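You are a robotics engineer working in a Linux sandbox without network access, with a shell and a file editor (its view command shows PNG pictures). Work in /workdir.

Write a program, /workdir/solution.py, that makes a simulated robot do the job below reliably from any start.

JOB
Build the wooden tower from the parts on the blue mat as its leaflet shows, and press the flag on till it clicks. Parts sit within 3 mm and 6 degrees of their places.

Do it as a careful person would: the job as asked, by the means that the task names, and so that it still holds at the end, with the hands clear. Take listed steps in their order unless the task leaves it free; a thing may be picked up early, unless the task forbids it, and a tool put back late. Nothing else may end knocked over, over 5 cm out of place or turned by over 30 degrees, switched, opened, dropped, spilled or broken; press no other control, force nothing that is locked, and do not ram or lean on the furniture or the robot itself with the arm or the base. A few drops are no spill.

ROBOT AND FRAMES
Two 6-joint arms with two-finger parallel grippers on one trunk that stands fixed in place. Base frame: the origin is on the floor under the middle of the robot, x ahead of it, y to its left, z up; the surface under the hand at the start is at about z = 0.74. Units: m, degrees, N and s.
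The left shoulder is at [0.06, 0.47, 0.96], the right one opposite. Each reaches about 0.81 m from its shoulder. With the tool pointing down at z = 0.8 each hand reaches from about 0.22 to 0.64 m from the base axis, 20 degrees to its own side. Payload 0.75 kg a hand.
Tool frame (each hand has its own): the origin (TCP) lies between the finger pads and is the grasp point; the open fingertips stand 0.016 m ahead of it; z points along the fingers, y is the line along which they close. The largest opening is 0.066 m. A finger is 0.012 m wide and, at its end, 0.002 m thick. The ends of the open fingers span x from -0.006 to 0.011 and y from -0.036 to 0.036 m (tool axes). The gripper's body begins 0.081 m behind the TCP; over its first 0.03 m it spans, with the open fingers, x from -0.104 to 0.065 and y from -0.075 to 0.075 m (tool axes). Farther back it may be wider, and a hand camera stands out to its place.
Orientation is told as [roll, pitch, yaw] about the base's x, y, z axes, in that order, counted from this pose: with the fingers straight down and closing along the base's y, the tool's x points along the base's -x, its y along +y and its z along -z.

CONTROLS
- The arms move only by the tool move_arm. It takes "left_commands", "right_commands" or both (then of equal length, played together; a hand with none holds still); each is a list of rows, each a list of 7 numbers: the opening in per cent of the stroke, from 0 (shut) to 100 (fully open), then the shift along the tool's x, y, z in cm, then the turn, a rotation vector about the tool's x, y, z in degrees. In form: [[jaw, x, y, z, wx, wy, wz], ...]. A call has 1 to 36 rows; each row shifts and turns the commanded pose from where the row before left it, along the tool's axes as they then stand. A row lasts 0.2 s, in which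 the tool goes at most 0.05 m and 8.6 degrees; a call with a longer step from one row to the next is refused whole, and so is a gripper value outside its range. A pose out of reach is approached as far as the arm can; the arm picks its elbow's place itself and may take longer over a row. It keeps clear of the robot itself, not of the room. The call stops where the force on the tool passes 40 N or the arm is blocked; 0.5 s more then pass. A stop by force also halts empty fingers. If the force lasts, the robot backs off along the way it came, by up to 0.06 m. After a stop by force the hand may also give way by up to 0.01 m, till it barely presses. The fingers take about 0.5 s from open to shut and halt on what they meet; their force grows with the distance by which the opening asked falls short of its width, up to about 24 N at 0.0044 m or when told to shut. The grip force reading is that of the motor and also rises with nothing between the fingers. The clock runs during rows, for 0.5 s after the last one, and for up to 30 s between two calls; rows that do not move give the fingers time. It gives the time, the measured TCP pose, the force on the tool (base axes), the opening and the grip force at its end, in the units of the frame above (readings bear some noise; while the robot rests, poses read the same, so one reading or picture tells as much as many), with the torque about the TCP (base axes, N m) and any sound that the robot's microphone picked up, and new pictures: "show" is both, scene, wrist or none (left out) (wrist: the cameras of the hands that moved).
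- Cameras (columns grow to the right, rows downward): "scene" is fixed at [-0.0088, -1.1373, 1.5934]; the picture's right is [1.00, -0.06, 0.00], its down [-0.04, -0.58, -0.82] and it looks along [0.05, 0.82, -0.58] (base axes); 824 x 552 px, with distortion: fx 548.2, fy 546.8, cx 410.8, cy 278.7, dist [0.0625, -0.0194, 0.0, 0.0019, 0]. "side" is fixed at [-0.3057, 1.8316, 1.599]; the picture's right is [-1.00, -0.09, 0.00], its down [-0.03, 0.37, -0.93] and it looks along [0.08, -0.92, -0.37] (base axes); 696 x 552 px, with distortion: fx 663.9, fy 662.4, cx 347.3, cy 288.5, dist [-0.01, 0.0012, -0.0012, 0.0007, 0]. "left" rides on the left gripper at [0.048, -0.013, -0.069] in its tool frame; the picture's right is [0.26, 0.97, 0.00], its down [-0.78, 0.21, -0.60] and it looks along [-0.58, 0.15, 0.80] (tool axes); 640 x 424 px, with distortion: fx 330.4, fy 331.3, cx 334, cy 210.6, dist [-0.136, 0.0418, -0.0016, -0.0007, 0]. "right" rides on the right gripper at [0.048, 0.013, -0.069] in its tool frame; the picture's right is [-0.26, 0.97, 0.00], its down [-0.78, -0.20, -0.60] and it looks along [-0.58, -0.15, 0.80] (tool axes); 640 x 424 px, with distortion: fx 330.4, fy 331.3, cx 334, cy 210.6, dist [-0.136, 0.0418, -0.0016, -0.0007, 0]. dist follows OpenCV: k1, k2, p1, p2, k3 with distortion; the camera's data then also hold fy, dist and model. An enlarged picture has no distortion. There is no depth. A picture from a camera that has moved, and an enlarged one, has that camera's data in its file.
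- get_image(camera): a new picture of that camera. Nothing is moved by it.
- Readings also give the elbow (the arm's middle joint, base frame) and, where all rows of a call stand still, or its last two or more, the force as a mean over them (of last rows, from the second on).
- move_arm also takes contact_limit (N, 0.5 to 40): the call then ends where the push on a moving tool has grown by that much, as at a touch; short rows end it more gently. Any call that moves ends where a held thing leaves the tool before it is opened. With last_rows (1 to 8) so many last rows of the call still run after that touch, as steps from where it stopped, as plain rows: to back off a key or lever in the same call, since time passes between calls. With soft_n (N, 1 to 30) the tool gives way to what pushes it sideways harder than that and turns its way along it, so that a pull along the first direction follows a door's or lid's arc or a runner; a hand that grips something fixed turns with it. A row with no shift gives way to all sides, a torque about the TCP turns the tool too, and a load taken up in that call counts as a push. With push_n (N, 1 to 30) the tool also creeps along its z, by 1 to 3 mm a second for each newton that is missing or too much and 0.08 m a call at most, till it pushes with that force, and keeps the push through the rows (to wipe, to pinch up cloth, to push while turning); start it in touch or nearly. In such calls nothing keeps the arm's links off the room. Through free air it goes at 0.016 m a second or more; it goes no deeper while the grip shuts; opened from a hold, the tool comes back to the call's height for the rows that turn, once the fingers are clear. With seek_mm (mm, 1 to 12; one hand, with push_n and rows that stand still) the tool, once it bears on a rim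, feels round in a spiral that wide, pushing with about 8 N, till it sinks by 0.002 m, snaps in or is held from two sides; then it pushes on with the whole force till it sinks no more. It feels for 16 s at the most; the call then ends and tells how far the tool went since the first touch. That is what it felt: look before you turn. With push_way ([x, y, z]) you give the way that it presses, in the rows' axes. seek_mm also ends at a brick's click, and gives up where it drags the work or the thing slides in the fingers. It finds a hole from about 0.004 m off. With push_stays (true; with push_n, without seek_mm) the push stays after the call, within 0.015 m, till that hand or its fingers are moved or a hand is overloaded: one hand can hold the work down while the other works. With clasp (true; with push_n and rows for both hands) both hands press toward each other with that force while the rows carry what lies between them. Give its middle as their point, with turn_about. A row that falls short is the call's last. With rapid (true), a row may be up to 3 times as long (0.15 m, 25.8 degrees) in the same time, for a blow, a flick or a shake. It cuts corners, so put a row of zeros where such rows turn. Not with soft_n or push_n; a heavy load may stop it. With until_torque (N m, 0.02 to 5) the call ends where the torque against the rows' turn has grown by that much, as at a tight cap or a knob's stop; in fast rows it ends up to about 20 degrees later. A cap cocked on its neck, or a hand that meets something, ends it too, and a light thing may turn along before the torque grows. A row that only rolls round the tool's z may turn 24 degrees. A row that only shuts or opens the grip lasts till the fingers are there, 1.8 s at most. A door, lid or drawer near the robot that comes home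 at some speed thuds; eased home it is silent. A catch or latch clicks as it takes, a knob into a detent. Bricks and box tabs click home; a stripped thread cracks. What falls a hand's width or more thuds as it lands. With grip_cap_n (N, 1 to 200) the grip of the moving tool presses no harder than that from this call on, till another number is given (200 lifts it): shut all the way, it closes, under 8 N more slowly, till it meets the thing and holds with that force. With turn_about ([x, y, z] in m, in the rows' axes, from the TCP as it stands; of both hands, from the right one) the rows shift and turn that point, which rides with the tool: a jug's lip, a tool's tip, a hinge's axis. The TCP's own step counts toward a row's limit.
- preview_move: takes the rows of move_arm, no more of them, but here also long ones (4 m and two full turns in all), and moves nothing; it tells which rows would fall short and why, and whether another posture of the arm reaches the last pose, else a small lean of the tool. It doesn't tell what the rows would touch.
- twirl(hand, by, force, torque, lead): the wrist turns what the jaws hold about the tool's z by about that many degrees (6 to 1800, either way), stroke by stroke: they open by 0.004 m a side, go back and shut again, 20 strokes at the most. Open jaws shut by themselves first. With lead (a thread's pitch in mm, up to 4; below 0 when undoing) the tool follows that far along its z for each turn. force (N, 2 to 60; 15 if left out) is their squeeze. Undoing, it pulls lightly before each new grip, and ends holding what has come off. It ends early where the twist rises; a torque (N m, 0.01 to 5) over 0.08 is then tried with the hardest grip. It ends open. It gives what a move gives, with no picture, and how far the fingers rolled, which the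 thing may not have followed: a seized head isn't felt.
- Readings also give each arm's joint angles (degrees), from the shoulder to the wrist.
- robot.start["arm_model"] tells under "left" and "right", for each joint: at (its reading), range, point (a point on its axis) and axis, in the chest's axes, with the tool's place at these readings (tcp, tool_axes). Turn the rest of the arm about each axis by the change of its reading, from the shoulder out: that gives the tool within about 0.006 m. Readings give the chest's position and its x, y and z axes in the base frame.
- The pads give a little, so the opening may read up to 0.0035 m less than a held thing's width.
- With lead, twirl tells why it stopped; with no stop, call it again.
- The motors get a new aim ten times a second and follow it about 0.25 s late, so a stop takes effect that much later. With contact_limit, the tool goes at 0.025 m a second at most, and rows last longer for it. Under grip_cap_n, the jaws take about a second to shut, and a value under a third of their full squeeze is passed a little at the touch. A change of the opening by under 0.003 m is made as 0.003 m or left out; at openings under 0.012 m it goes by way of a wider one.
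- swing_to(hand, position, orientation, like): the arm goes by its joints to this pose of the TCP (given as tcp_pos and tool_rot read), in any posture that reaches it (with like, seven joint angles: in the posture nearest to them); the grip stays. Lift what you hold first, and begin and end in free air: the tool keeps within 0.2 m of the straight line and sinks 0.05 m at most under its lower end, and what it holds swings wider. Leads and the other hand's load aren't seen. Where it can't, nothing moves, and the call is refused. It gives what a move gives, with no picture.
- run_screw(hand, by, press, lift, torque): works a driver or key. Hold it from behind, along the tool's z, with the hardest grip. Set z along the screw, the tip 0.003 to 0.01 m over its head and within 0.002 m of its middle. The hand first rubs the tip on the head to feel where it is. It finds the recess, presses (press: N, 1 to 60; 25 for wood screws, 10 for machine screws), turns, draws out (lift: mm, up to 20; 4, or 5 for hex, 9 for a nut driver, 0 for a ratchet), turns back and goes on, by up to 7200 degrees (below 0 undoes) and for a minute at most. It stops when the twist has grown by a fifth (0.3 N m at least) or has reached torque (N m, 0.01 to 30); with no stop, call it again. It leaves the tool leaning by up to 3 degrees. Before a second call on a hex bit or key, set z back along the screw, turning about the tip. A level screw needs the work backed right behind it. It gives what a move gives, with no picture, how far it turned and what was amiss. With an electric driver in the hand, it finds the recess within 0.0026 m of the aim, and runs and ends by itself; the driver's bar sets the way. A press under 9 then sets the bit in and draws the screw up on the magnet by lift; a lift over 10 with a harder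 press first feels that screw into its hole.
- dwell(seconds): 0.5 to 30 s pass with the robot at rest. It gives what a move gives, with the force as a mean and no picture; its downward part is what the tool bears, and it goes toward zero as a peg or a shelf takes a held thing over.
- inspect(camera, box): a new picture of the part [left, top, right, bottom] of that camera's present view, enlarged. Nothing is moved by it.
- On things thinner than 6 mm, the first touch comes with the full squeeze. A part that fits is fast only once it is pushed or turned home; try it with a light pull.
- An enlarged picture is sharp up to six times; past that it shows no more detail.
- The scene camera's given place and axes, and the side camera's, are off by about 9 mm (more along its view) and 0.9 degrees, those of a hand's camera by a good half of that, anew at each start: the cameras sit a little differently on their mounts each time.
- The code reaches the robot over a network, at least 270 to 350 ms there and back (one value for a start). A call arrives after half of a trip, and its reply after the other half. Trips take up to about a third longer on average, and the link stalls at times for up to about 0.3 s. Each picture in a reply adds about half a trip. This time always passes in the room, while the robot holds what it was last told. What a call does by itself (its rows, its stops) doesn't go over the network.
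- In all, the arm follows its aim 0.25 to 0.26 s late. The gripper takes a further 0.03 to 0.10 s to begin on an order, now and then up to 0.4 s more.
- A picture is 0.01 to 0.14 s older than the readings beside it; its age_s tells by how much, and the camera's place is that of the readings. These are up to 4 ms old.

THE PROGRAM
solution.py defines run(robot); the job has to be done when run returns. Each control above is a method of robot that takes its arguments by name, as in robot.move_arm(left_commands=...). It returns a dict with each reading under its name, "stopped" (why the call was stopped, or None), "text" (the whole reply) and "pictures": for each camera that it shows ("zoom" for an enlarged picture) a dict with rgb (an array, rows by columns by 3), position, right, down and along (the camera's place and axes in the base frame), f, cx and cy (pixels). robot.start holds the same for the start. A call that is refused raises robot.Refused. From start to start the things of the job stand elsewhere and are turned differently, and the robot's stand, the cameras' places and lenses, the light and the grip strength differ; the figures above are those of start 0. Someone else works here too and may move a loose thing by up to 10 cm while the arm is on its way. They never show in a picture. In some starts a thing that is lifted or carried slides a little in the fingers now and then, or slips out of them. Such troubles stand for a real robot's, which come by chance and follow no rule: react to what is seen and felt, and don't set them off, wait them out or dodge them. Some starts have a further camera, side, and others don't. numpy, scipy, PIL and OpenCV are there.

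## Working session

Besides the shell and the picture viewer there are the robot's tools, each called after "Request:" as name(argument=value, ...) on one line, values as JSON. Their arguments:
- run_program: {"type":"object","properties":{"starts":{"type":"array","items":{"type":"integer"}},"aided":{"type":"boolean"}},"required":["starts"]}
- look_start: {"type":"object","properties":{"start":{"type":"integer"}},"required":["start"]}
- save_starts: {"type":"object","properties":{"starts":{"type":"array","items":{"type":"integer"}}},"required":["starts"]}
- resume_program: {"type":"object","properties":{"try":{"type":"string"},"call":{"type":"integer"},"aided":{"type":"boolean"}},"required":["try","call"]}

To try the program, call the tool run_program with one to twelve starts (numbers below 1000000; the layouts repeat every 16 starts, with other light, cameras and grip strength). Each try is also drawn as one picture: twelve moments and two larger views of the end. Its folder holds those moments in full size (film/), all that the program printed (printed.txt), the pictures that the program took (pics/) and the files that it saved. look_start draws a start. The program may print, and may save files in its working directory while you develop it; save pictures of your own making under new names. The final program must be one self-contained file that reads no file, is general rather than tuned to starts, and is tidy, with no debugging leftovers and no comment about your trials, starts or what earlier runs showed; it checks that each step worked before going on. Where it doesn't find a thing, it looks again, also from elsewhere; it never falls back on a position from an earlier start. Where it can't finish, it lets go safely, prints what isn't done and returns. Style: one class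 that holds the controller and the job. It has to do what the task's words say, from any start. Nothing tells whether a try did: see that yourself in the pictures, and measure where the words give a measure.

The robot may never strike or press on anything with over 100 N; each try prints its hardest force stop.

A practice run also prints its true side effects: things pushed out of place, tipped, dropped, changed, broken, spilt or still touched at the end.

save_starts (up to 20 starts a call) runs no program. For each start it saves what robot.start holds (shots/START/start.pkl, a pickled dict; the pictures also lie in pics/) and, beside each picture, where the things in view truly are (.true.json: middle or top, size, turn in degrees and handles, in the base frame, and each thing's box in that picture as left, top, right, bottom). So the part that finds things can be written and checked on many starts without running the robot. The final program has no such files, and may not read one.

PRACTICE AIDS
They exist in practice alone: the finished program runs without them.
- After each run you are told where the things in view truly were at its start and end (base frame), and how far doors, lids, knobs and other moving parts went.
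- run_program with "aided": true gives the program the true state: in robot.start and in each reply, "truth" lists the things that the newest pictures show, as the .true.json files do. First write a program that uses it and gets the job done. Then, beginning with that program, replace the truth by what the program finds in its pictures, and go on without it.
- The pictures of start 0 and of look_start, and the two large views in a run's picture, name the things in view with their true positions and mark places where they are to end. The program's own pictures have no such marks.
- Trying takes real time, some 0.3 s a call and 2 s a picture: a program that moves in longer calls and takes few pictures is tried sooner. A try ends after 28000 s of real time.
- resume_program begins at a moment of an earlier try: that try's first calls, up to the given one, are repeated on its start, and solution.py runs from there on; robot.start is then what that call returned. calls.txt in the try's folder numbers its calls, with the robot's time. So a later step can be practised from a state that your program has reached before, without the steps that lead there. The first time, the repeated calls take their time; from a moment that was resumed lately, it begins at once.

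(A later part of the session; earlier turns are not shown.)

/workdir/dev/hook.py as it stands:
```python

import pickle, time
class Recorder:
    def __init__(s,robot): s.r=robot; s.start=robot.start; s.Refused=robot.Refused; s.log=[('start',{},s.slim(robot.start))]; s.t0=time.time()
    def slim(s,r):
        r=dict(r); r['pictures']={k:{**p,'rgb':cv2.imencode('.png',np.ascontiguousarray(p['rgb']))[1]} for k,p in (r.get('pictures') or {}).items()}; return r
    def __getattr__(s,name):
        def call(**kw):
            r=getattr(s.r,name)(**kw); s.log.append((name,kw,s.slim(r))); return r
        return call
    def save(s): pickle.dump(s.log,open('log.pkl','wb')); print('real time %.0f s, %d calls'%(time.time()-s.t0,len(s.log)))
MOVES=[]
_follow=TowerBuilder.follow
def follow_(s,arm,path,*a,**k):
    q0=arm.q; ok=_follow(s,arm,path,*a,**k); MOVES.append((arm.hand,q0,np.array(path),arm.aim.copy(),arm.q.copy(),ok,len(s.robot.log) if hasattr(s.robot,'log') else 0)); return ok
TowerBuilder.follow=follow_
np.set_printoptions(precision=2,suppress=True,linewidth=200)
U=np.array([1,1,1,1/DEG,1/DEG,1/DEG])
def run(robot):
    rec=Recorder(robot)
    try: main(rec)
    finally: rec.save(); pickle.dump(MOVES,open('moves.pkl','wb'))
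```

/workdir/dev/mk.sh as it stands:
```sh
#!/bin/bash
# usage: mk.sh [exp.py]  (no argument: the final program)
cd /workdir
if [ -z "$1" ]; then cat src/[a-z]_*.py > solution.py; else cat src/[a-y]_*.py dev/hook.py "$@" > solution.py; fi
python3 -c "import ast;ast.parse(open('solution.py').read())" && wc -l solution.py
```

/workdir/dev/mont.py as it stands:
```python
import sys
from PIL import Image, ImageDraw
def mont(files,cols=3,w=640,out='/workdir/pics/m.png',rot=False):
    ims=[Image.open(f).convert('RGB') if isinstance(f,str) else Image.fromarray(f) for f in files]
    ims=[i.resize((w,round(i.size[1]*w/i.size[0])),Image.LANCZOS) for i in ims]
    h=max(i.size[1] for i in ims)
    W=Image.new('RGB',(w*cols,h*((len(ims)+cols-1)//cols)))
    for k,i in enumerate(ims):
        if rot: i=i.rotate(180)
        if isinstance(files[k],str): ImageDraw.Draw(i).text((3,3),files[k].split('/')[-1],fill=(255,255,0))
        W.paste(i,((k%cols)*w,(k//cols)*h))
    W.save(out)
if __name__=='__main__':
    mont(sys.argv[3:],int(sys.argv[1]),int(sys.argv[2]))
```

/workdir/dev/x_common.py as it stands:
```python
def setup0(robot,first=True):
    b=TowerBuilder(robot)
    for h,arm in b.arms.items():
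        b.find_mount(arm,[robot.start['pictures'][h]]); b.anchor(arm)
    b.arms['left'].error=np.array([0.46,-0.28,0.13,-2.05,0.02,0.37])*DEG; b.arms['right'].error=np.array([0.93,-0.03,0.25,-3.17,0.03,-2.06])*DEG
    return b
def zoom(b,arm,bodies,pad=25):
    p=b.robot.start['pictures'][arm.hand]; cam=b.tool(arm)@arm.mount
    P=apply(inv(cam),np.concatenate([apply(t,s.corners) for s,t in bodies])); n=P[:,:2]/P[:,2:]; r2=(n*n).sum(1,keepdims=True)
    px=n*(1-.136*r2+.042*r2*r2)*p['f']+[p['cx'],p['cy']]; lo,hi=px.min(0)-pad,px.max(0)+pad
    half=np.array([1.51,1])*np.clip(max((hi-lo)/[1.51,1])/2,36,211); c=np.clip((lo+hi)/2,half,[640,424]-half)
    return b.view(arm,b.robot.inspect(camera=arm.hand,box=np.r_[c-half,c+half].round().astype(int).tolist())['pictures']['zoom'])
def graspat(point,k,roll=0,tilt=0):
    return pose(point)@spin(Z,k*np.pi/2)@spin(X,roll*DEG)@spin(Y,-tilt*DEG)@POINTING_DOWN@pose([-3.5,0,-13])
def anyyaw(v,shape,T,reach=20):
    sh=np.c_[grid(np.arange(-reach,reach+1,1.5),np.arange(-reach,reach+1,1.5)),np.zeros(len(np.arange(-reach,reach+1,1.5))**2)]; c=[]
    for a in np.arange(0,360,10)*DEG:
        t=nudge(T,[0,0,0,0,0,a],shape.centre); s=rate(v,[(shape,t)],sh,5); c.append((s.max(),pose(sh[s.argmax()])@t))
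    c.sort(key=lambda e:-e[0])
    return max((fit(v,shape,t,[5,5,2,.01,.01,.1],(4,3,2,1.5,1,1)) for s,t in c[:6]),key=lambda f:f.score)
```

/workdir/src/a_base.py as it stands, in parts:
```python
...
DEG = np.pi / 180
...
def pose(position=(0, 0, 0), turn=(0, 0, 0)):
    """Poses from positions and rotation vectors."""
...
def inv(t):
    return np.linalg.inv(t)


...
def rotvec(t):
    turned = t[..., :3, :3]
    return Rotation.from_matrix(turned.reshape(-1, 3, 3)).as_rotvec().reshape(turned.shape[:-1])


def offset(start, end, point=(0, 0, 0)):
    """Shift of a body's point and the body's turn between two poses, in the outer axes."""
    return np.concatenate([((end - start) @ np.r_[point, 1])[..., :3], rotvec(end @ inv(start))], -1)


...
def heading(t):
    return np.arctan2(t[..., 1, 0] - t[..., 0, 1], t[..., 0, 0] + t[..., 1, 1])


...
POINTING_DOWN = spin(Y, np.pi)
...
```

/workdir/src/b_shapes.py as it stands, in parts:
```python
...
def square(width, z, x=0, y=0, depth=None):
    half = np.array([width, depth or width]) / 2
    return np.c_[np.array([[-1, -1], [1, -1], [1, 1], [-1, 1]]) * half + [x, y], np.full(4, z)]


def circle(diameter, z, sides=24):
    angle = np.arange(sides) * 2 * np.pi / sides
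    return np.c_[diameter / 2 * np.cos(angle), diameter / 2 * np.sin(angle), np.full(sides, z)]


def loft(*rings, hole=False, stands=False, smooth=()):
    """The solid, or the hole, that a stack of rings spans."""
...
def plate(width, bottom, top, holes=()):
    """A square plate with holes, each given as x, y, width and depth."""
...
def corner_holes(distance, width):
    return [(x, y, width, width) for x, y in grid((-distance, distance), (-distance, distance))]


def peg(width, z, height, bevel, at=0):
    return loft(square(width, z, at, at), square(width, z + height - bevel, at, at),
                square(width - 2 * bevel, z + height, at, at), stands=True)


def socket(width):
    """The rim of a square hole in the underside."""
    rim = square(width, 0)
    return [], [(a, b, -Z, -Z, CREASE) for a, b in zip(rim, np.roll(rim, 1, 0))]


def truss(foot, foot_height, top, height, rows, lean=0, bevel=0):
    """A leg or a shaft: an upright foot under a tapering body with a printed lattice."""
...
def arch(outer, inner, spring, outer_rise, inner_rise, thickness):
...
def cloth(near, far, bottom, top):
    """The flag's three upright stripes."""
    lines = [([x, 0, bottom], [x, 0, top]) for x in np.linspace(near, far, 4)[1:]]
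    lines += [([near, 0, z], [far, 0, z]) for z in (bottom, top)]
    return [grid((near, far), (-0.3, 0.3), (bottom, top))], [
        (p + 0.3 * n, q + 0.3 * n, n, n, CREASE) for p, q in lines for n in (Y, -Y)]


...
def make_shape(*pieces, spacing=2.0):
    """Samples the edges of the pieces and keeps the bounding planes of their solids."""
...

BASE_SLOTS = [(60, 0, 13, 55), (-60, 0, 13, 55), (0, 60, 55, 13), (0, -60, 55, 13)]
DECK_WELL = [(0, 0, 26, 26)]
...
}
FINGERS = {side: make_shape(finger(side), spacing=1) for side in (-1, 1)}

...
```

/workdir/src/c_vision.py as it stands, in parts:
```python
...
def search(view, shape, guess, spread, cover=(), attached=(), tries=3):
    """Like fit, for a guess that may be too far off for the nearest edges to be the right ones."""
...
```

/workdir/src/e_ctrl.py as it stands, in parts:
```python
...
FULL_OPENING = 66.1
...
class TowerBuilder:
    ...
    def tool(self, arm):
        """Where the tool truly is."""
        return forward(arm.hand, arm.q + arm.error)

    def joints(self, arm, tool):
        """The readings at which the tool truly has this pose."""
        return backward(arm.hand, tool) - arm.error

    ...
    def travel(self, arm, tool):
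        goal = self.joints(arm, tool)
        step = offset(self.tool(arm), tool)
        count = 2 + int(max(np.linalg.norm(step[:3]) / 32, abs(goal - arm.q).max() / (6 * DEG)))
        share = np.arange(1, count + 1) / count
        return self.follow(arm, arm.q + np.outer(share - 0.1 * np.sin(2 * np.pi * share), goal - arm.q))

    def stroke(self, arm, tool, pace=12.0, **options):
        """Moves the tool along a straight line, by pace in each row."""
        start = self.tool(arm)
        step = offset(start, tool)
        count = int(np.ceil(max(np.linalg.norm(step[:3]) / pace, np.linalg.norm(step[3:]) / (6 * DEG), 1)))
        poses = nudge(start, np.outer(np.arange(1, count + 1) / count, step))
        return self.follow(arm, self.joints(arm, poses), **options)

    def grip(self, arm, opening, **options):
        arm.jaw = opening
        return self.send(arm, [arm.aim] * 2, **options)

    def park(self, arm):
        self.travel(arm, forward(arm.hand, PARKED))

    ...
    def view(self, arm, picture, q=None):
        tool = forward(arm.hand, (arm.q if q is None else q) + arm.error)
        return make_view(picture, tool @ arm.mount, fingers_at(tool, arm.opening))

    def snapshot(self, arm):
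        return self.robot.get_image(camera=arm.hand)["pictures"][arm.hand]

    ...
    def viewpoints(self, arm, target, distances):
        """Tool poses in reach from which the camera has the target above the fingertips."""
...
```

View /workdir/pics/m.png

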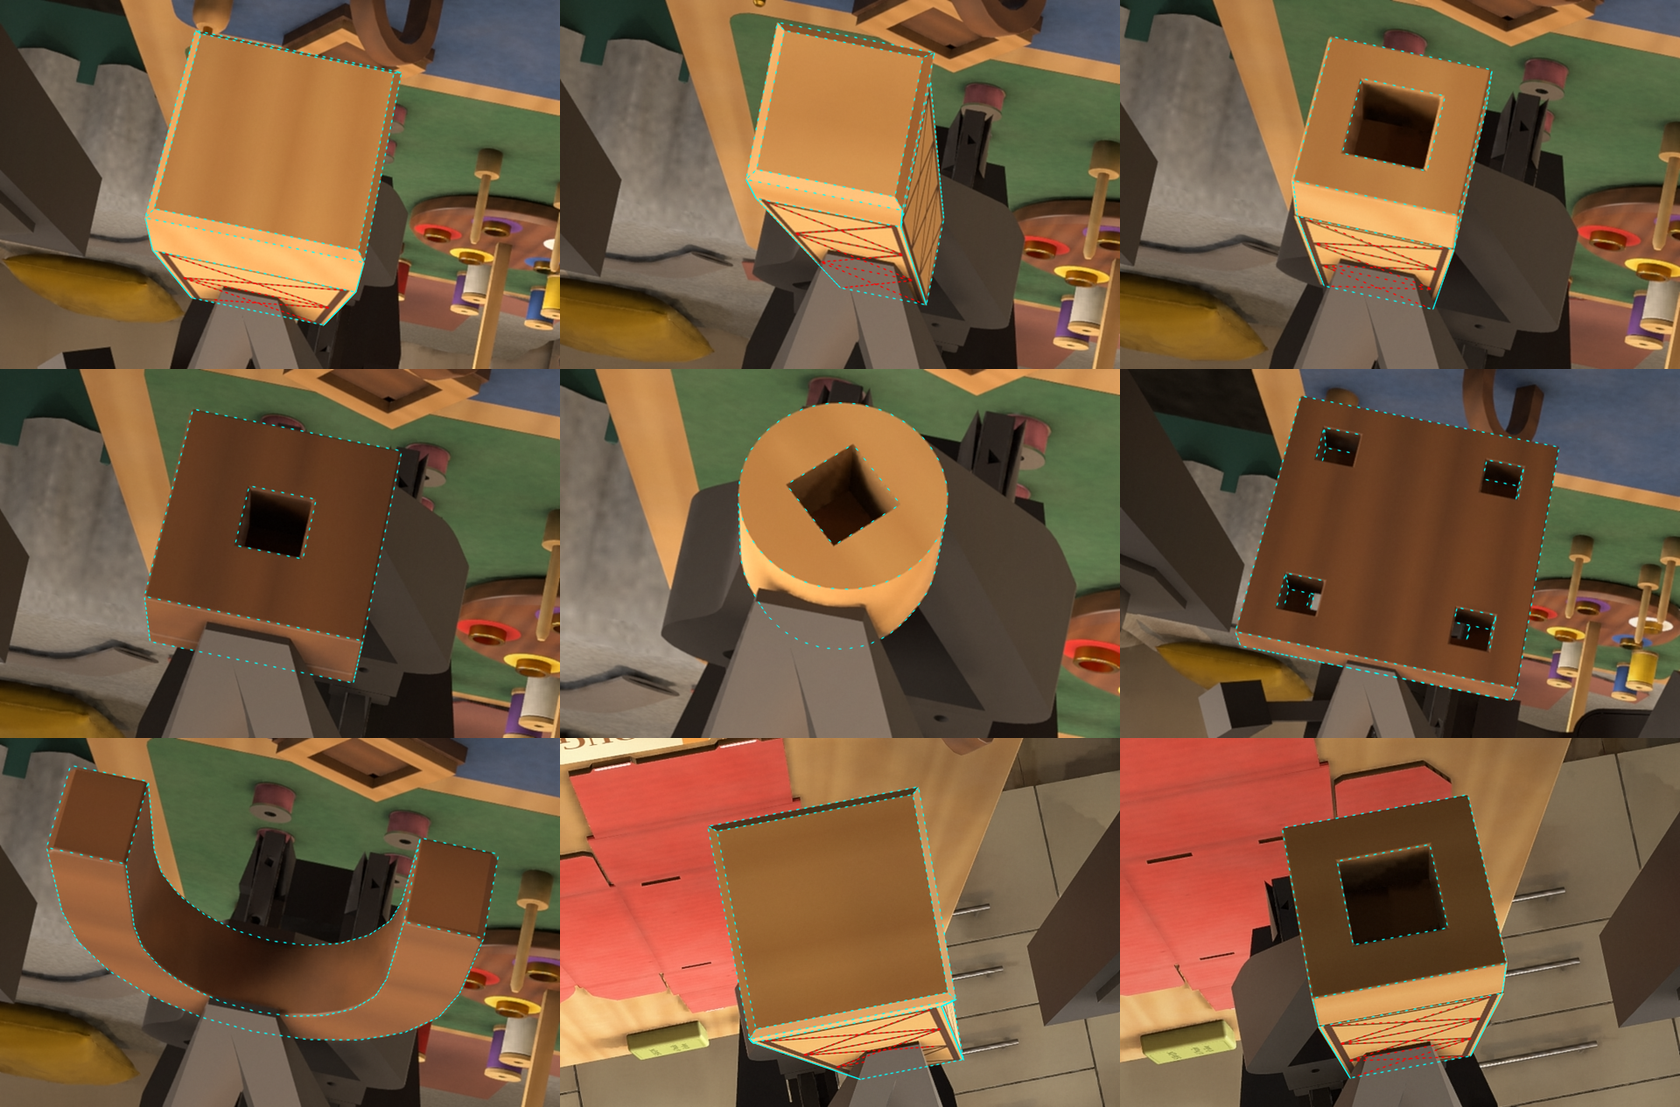

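```bash
cd /workdir; python3 - <<'E'
s=open('/workdir/src/b_shapes.py').read()
a=s.index('BASE_SLOTS = '); b=s.index('FINGERS = ')
s=s[:a]+'''BASE_SLOTS = [(60, 0, 12.8, 54.8), (-60, 0, 12.8, 54.8), (0, 60, 54.8, 12.8), (0, -60, 54.8, 12.8)]
DECK_WELL = [(0, 0, 26, 26)]
SHAPES = {
    "base": make_shape(loft(square(147.4, 0), square(150, 1.3), square(150, 8)),
                       plate(150, 8, 14, corner_holes(49, 32.8) + BASE_SLOTS), spacing=4),
    "large leg": make_shape(truss(32, 15.6, 22.2, 60, 3, 14.7, 1.2), peg(8, 60, 6.1, 1.8, 14.7)),
    "arch": make_shape(arch(27, 17.15, 16.1, 27.1, 19.4, 11.8)),
    "large deck": make_shape(plate(100, 0, 7, corner_holes(34.2, 9.6) + DECK_WELL),
                             plate(96, 7, 11.9, corner_holes(27, 20.8) + DECK_WELL), spacing=3),
    "small leg": make_shape(truss(20, 13.3, 14.1, 45.9, 3, 8.8, 1.2), peg(7, 45.9, 6.1, 1.8, 8.8)),
    "small deck": make_shape(plate(58, 0, 7, corner_holes(18.1, 8.3)), plate(54, 7, 11.9, [(0, 0, 35, 35)])),
    "wide shaft": make_shape(truss(34, 13.2, 26.1, 41.9, 2, 0, 1.2), peg(12, 41.9, 8, 1.4)),
    "middle shaft": make_shape(truss(26, 9.3, 20.2, 38.5, 3), peg(9.1, 38.5, 8.1, 1.4), socket(12.8)),
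    "narrow shaft": make_shape(truss(20, 9.3, 16, 34.5, 3), peg(7, 34.5, 8.1, 1.4), socket(10.2)),
    "cabin": make_shape(loft(square(26, 0), square(26, 11.9)), peg(7.1, 11.9, 7.1, 1.2), socket(8.2), spacing=1.5),
    "dome": make_shape(loft(circle(19, 0), circle(19, 9.8), circle(17.1, 13.9), circle(12, 17), smooth=(1, 2)),
                       loft(circle(5, 17, 12), circle(5, 22, 12), circle(3.2, 23, 12), stands=True),
                       socket(7.4), spacing=1.2),
    "flag": make_shape(loft(circle(14, 0), circle(14, 10.2)), cloth(1, 19.5, 23.4, 35.5),
                       loft(circle(1.7, 10.2, 8), circle(1.7, 36.4, 8), stands=True), spacing=1.2),
}
'''+s[b:]
open('/workdir/src/b_shapes.py','w').write(s)
E
cat >> dev/x_common.py <<'E'
def look_at(b,arm,name,T,reach=25,dist=(200,230)):
    V=b.viewpoints(arm,T[:3,3],dist); b.travel(arm,V[np.linalg.norm(rotvec(V@POINTING_DOWN)*[1,1,.2],axis=1).argmin()])
    v=b.view(arm,b.snapshot(arm)); f=anyyaw(v,SHAPES[name],T,reach); print(name,'found',round(f.score,2),f.pose[:3,3],heading(f.pose@inv(T))/DEG); return f.pose
def pick(b,arm,name,T,g,w,lift=90):
    sh=SHAPES[name]; arm.jaw=min(w,FULL_OPENING); b.travel(arm,pose(90*Z)@T@g); b.stroke(arm,T@g@pose(-35*Z),20)
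    v=zoom(b,arm,[(sh,T)]); f=search(v,sh,T,[2,2,1.5,.007,.007,.03]); print('  close',round(f.score,2),offset(T,f.pose)*U); T=f.pose
    b.stroke(arm,T@g@pose(-12*Z)); b.stroke(arm,T@g,6); print('  at',offset(T@g,b.tool(arm))*U); t0=b.tool(arm); b.grip(arm,0); print('  width',arm.opening)
    ok=b.stroke(arm,pose(lift*Z)@b.tool(arm),20) if lift else True
    return inv(t0)@T,ok
E
cat > dev/x_drag.py <<'E'
def main(robot):
    b=setup0(robot); arm=b.arms['right']; b.park(b.arms['left'])
    B=look_at(b,arm,'base',pose([533,-97,740]),10,(260,)); B=pose([*B[:2,3],740],[0,0,(heading(B)+np.pi/4)%(np.pi/2)-np.pi/4]); print(B[:3,3],heading(B)/DEG)
    g=graspat((0,-70.7,12),0,0,0); print(b.joints(arm,B@g)/DEG)
    H,ok=pick(b,arm,'base',B,g,20,0); zoom(b,arm,[(SHAPES['base'],B)])
    for k in range(3):
        goal=pose([-25,0,0])@b.tool(arm); b.stroke(arm,goal,6); print('drag',offset(goal,b.tool(arm))*U,b.reading['right_wrist_force'],arm.opening)
    v=zoom(b,arm,[(SHAPES['base'],b.tool(arm)@H)]); f=search(v,SHAPES['base'],b.tool(arm)@H,[4,4,1.5,.007,.007,.05]); print(f.score,offset(b.tool(arm)@H,f.pose)*U)
    b.grip(arm,20); b.stroke(arm,pose(100*Z)@b.tool(arm),20); arm.jaw=FULL_OPENING
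    B=look_at(b,arm,'base',f.pose,10,(260,)); B=pose([*B[:2,3],740],[0,0,(heading(B)+np.pi/4)%(np.pi/2)-np.pi/4]); print(B[:3,3],heading(B)/DEG)
    A=look_at(b,arm,'arch',pose([374,-262,740])); A=pose([*A[:2,3],740],[0,0,(heading(A)+np.pi/2)%np.pi-np.pi/2])
    H,ok=pick(b,arm,'arch',A,graspat((0,0,36),0),28); sh=SHAPES['arch']; bs=SHAPES['base']; seat=pose([0,-60,8])
    def measure():
        nonlocal H,B
        P=b.tool(arm)@H; v=zoom(b,arm,[(sh,P)],45); f=search(v,sh,P,[1.5,1.5,1.5,.03,.03,.03],cover=[(bs,B)]); H=inv(b.tool(arm))@f.pose
        g=search(v,bs,B,[2,2,1.5,.006,.006,.01],cover=[(sh,f.pose)]); B=g.pose; e=offset(np.eye(4),inv(B@seat)@f.pose)*U
        print('   meas %.2f %.2f'%(f.score,g.score),e,np.sqrt(np.diag(np.linalg.inv(g.information)))[:3]); return e
    b.travel(arm,pose(60*Z)@B@seat@inv(H))
    for trial in range(8):
        print('trial',trial); b.stroke(arm,B@seat@pose([np.random.randn()*2,np.random.randn()*2,22])@inv(H),10); b.stroke(arm,B@seat@pose(10*Z)@inv(H),6); measure()
        goal=B@seat@pose(7.5*Z)@inv(H)
        for k in range(4):
            b.stroke(arm,goal,6); e=offset(goal@H,b.tool(arm)@H)*U; print('   settle',e)
            if np.hypot(*e[:2])<.3 and abs(e[5])<.3: break
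        measure(); goal=B@seat@pose(1*Z)@inv(H); ok=b.stroke(arm,goal,2); print('   push',ok,offset(goal@H,b.tool(arm)@H)*U,b.reading['right_wrist_force']); measure()
        if not b.stroke(arm,pose(12*Z)@b.tool(arm),6): break
E
dev/mk.sh dev/x_common.py dev/x_drag.py
```

```text
691 solution.py
```

Request:
run_program(starts=[0], aided=true)

```text
start 0: the program ran to its end; ended at 185 s after 117 calls; force stops 0; side effects: tw arch0 is still touched; picture: runs/012_start0/film.png
truly, at the start (base frame, m): tower base middle [0.533, -0.097, 0.747], turned -84.0 degrees; large tower leg middle [0.558, 0.03, 0.773], turned -66.0 degrees; large tower leg middle [0.601, 0.135, 0.773], turned -17.0 degrees; large tower leg middle [0.487, 0.033, 0.773], turned -90.0 degrees; large tower leg middle [0.518, 0.142, 0.773], turned 158.0 degrees; tower arch middle [0.374, -0.262, 0.762], turned 128.0 degrees; tower arch middle [0.307, 0.128, 0.762], turned -170.0 degrees; tower arch middle [0.458, 0.114, 0.762], turned -74.0 degrees; tower arch middle [0.282, 0.233, 0.762], turned 124.0 degrees; large tower deck middle [0.568, -0.262, 0.746], turned -88.0 degrees; small tower leg middle [0.299, 0.076, 0.766], turned -161.0 degrees; small tower leg middle [0.339, -0.179, 0.766], turned -114.0 degrees; small tower leg middle [0.4, 0.149, 0.766], turned 164.0 degrees; small tower leg middle [0.375, -0.037, 0.766], turned -93.0 degrees; small tower deck middle [0.36, -0.345, 0.746], turned 147.0 degrees; wide tower shaft middle [0.531, -0.361, 0.765], turned 96.0 degrees
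truly, at the end (base frame, m): tower base middle [0.529, -0.13, 0.747], turned -97.0 degrees; large tower leg middle [0.558, 0.03, 0.773], turned -66.0 degrees; large tower leg middle [0.601, 0.135, 0.773], turned -17.0 degrees; large tower leg middle [0.487, 0.033, 0.773], turned -90.0 degrees; large tower leg middle [0.518, 0.142, 0.773], turned 158.0 degrees; tower arch middle [0.477, -0.198, 0.781], turned 172.0 degrees; tower arch middle [0.307, 0.128, 0.762], turned -170.0 degrees; tower arch middle [0.458, 0.114, 0.762], turned -74.0 degrees; tower arch middle [0.282, 0.233, 0.762], turned 124.0 degrees; large tower deck middle [0.567, -0.264, 0.746], turned -89.0 degrees; small tower leg middle [0.299, 0.076, 0.766], turned -161.0 degrees; small tower leg middle [0.339, -0.179, 0.766], turned -114.0 degrees; small tower leg middle [0.4, 0.149, 0.766], turned 164.0 degrees; small tower leg middle [0.375, -0.037, 0.766], turned -93.0 degrees; small tower deck middle [0.36, -0.345, 0.746], turned 147.0 degrees; wide tower shaft middle [0.531, -0.361, 0.765], turned 96.0 degrees
 6.52 -0.07  0.41 -0.43] [0.49 0.34 2.18]
trial 3
   meas 0.79 0.20 [-0.81  0.7   8.37  0.12 -0.09  0.19] [0.4  0.28 1.66]
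   settle [-1.92 -0.53 -1.11 -0.34  0.51  0.15]
   settle [ 1.19  0.28  0.68 -0.   -0.31 -0.33]
   settle [-0.83 -0.76 -1.24 -0.08  0.31 -0.14]
   settle [ 0.29  0.01  0.78 -0.05 -0.14  0.09]
   meas 0.75 0.22 [-1.39  0.76  8.5  -0.04  0.21 -0.05] [0.37 0.34 1.96]
   push True [-0.42  1.08  5.28  0.19  0.05  0.37] [-3.7, -1.2, 11.0]
   meas 0.80 0.26 [-6.92  0.76  6.05  0.19  0.49 -0.2 ] [0.38 0.38 1.66]
trial 4
   meas 0.79 0.30 [-1.14  0.52 10.65  0.01 -0.23 -0.38] [0.33 0.29 1.39]
   settle [-0.65  0.49 -0.15  0.01  0.   -0.19]
   settle [-0.24  0.31 -0.12 -0.08  0.12 -0.21]
   settle [ 0.93  0.26  0.36  0.09 -0.12 -0.09]
   settle [ 0.06 -0.89  0.04 -0.09 -0.02  0.08]
   meas 0.81 0.33 [-0.43  0.25  6.24 -0.11  0.29 -0.74] [0.33 0.29 1.37]
   push True [0.03 0.79 4.94 0.09 0.1  0.12] [-3.8, -2.6, 9.8]
   meas 0.79 0.35 [-0.53  0.13  5.62 -0.15  0.56 -0.72] [0.3  0.29 1.28]
trial 5
   meas 0.80 0.33 [-0.38  0.31  7.06 -0.28  0.33 -0.66] [0.33 0.28 1.28]
   settle [ 0.65  0.29  1.22  0.14 -0.37 -0.39]
   settle [-0.05 -1.45 -1.27 -0.16  0.16  0.18]
   settle [ 2.91  1.36  2.57  0.46 -0.66  0.13]
   settle [ 0.53  0.78  0.33  0.1  -0.19 -0.12]
   meas 0.77 0.31 [ 0.81  0.29  8.15  0.09 -0.17 -0.43] [0.31 0.26 1.28]
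   push True [ 0.35 -0.11  4.63  0.05 -0.1  -0.29] [-6.6, -4.4, 9.6]
   meas 0.78 0.34 [-0.97  0.37  6.11  0.07  0.35 -0.47] [0.31 0.29 1.36]
trial 6
   meas 0.79 0.34 [-0.84  0.65  8.22 -0.41  0.42  0.13] [0.33 0.28 1.32]
   settle [ 0.36  0.82  0.11 -0.12  0.07  0.15]
   settle [-0.29  0.12  0.    0.07 -0.17  0.11]
   settle [-1.52 -0.42 -0.51 -0.14  0.38 -0.03]
   settle [ 0.8  -0.22  1.01  0.11 -0.33  0.1 ]
   meas 0.81 0.29 [0.22 0.64 9.63 0.16 0.   0.12] [0.31 0.25 1.31]
   push True [ 0.62  0.82  6.85  0.07 -0.24  0.16] [-3.7, -2.7, 12.7]
   meas 0.79 0.28 [-0.02  1.65  8.98 -0.44  0.33  0.38] [0.34 0.28 1.29]
trial 7
   meas 0.80 0.27 [-0.11  0.57  9.51  0.37 -0.19 -0.02] [0.53 0.27 1.75]
   settle [-0.08  0.35  2.01  0.24 -0.01 -0.13]
   settle [ 1.25  0.92  1.66  0.3  -0.25 -0.03]
   settle [ 1.3   0.85  1.66  0.19 -0.28 -0.03]
   settle [ 1.13  0.62  1.67  0.1  -0.22  0.17]
   meas 0.81 0.26 [ 0.76  0.96 10.64 -0.08 -0.1   0.17] [0.46 0.27 1.66]
   push True [ 1.34  1.14  9.32  0.13 -0.2   0.08] [-6.0, -3.0, 19.3]
   meas 0.79 0.26 [ 0.73  1.06 11.56 -0.39  0.01  0.11] [0.4  0.24 1.52]
real time 186 s, 118 calls
```

```bash
cd /workdir; head -50 runs/012_start0/printed.txt
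```

```text
base found 0.82 [531.35 -99.46 741.13] 5.989504838775889
[531.35 -99.46 740.  ] 5.989504838775888
[31.01 58.11 51.69  3.17 69.95 28.01]
  close 0.19 [-1.28 -4.36  1.2   0.38 -0.09 -0.74]
  at [ 0.03  0.32 -0.92  0.15 -0.05 -0.01]
  width 0.0
drag [ 4.53 -3.06  1.44  0.15 -0.41 -0.43] [13.7, 7.0, -4.2] 0.0
drag [ 1.57 -1.62  0.59  0.14 -0.06  0.17] [10.0, 4.4, -3.8] 0.0
drag [ 0.91 -0.49  0.31 -0.07 -0.27 -0.21] [11.0, 5.7, -3.7] 0.0
0.10066266828157812 [-6.52  4.2  -1.01 -0.04  0.04  1.47]
base found 0.19 [ 468.25 -118.77  748.41] -108.94938845353424
[ 468.25 -118.77  740.  ] -12.756788031238
arch found 0.78 [ 372.89 -264.77  739.44] -51.45775453079854
  close 0.84 [-0.36  0.48  1.12 -0.17  0.15  0.05]
  at [ 0.25 -0.28 -0.74  0.15 -0.14  0.04]
  width 11.5
trial 0
   meas 0.81 0.15 [-0.98  0.77  9.11  1.65  0.1  -0.28] [0.4  0.46 2.79]
   settle [ 0.83  0.54  1.88  0.2  -0.2   0.12]
   settle [ 0.62  0.25  0.6   0.07 -0.15  0.11]
   settle [ 0.14 -0.02  0.41 -0.01 -0.04  0.01]
   meas 0.83 0.21 [-2.37  0.86  8.36 -0.07  0.26 -0.32] [0.33 0.54 2.49]
   push True [-0.85  0.49  0.05  0.1   0.13 -0.16] [3.5, 4.7, 8.9]
   meas 0.81 0.24 [-4.93  0.31  1.18 -0.54  0.52 -0.51] [0.58 1.02 5.62]
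trial 1
   meas 0.81 0.22 [-1.15  4.79 10.32  0.24 -0.44 -0.41] [0.33 0.31 1.16]
   settle [-1.67 -0.61 -0.22 -0.23  0.09  0.18]
   settle [ 0.62  0.57  0.04 -0.12  0.06  0.26]
   settle [-0.31  0.04 -0.37  0.21  0.01  0.  ]
   settle [-0.79 -0.83 -0.24 -0.    0.08 -0.16]
   meas 0.81 0.18 [-0.79  0.54  8.12 -0.12  0.05 -0.09] [0.42 0.44 3.22]
   push True [-0.01  0.78  5.41  0.01  0.04  0.12] [-4.2, -2.3, 9.9]
   meas 0.81 0.26 [-0.62  0.54  7.15 -0.26  0.23 -0.1 ] [0.33 0.37 2.25]
trial 2
   meas 0.81 0.19 [-0.78  0.99  8.64  0.1   0.17  0.12] [0.36 0.4  1.99]
   settle [-0.37 -1.49 -1.1  -0.07  0.29 -0.2 ]
   settle [-0.96 -0.38 -0.56 -0.37  0.09  0.16]
   settle [ 1.11  1.33  0.78  0.3  -0.4   0.35]
   settle [ 0.25 -0.43 -0.11  0.01 -0.02 -0.06]
   meas 0.81 0.20 [-0.66  1.81  7.38 -0.05  0.23 -0.29] [0.39 0.32 1.86]
   push True [ 0.3   1.93  5.29  0.14  0.22 -0.1 ] [2.1, 1.2, 11.4]
   meas 0.80 0.19 [-0.63  1.7   6.52 -0.07  0.41 -0.43] [0.49 0.34 2.18]
trial 3
   meas 0.79 0.20 [-0.81  0.7   8.37  0.12 -0.09  0.19] [0.4  0.28 1.66]
   settle [-1.92 -0.53 -1.11 -0.34  0.51  0.15]
   settle [ 1.19  0.28  0.68 -0.   -0.31 -0.33]
   settle [-0.83 -0.76 -1.24 -0.08  0.31 -0.14]
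   settle [ 0.29  0.01  0.78 -0.05 -0.14  0.09]
   meas 0.75 0.22 [-1.39  0.76  8.5  -0.04  0.21 -0.05] [0.37 0.34 1.96]
   push True [-0.42  1.08  5.28  0.19  0.05  0.37] [-3.7, -1.2, 11.0]
```

```bash
cd /workdir; python3 dev/mont.py 4 470 $(ls runs/012_start0/pics/*.png | grep -v 000_ | head -12)
```

```text
(no output)
```

View /workdir/pics/m.png

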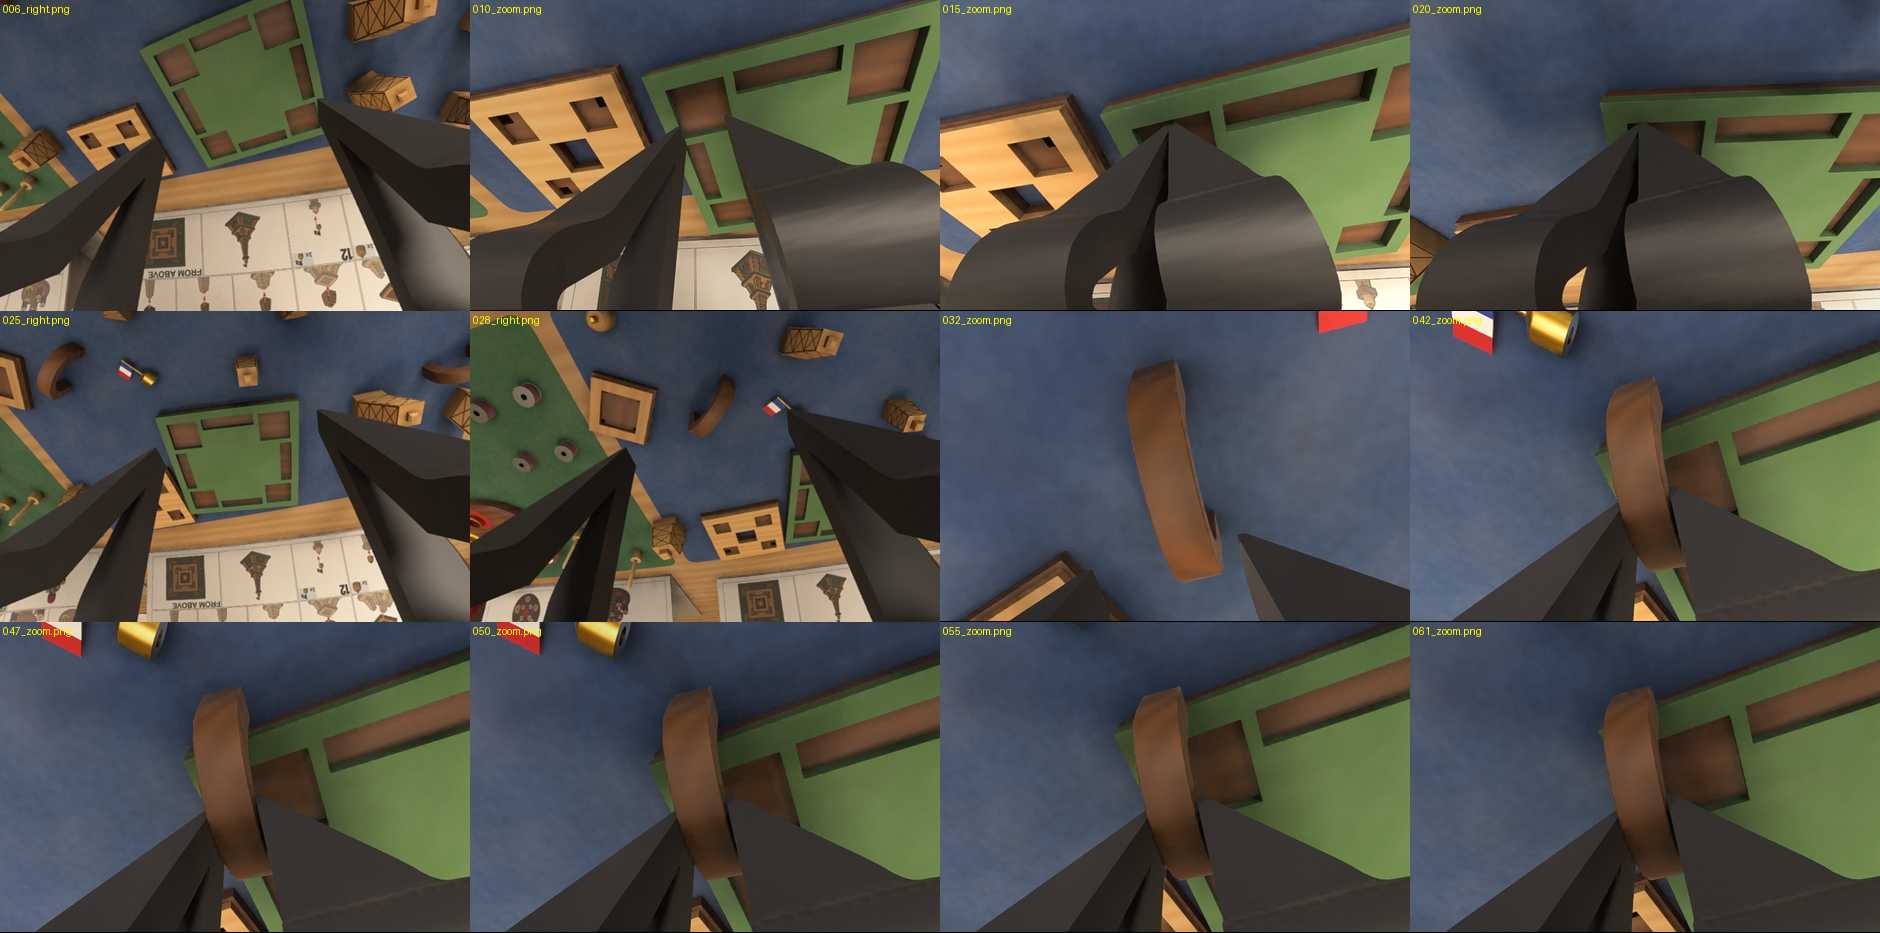

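```bash
cd /workdir; ls; ls dev src runs; wc -l src/*.py dev/*.py
```

```text
dev
pics
runs
shots
solution.py
src
start0
dev:
a8.py
a9.py
armdata.pkl
bundle.py
f0.py
f1.py
f2.py
g0.py
gr0.py
gr1.py
gr2.py
hook.py
init.pkl
k0.py
k1.py
k2.py
kin.py
lib.py
m0.py
m1.py
m2.py
mk.sh
mont.py
obs.pkl
par.json
plot.py
t1.py
t2.py
t3.py
t4.py
t5.py
t6.py
x_common.py
x_drag.py
x_survey.py
x_under.py

runs:
002_start0
003_start0
004_start0
005_start0
006_start0
007_start0
008_start0
009_start0
010_start0
011_start0
012_start0

src:
a_base.py
b_shapes.py
c_vision.py
e_ctrl.py
  129 src/a_base.py
  153 src/b_shapes.py
  201 src/c_vision.py
  131 src/e_ctrl.py
   13 dev/a8.py
    6 dev/a9.py
   38 dev/bundle.py
    9 dev/f0.py
   14 dev/f1.py
    7 dev/f2.py
  190 dev/g0.py
   13 dev/gr0.py
   10 dev/gr1.py
   48 dev/gr2.py
   22 dev/hook.py
   24 dev/k0.py
   15 dev/k1.py
   24 dev/k2.py
   37 dev/kin.py
   31 dev/lib.py
   22 dev/m0.py
   72 dev/m1.py
   34 dev/m2.py
   14 dev/mont.py
   13 dev/plot.py
   12 dev/t1.py
   16 dev/t2.py
   18 dev/t3.py
    5 dev/t4.py
    5 dev/t5.py
   17 dev/t6.py
   29 dev/x_common.py
   26 dev/x_drag.py
   19 dev/x_survey.py
   38 dev/x_under.py
 1455 total
```

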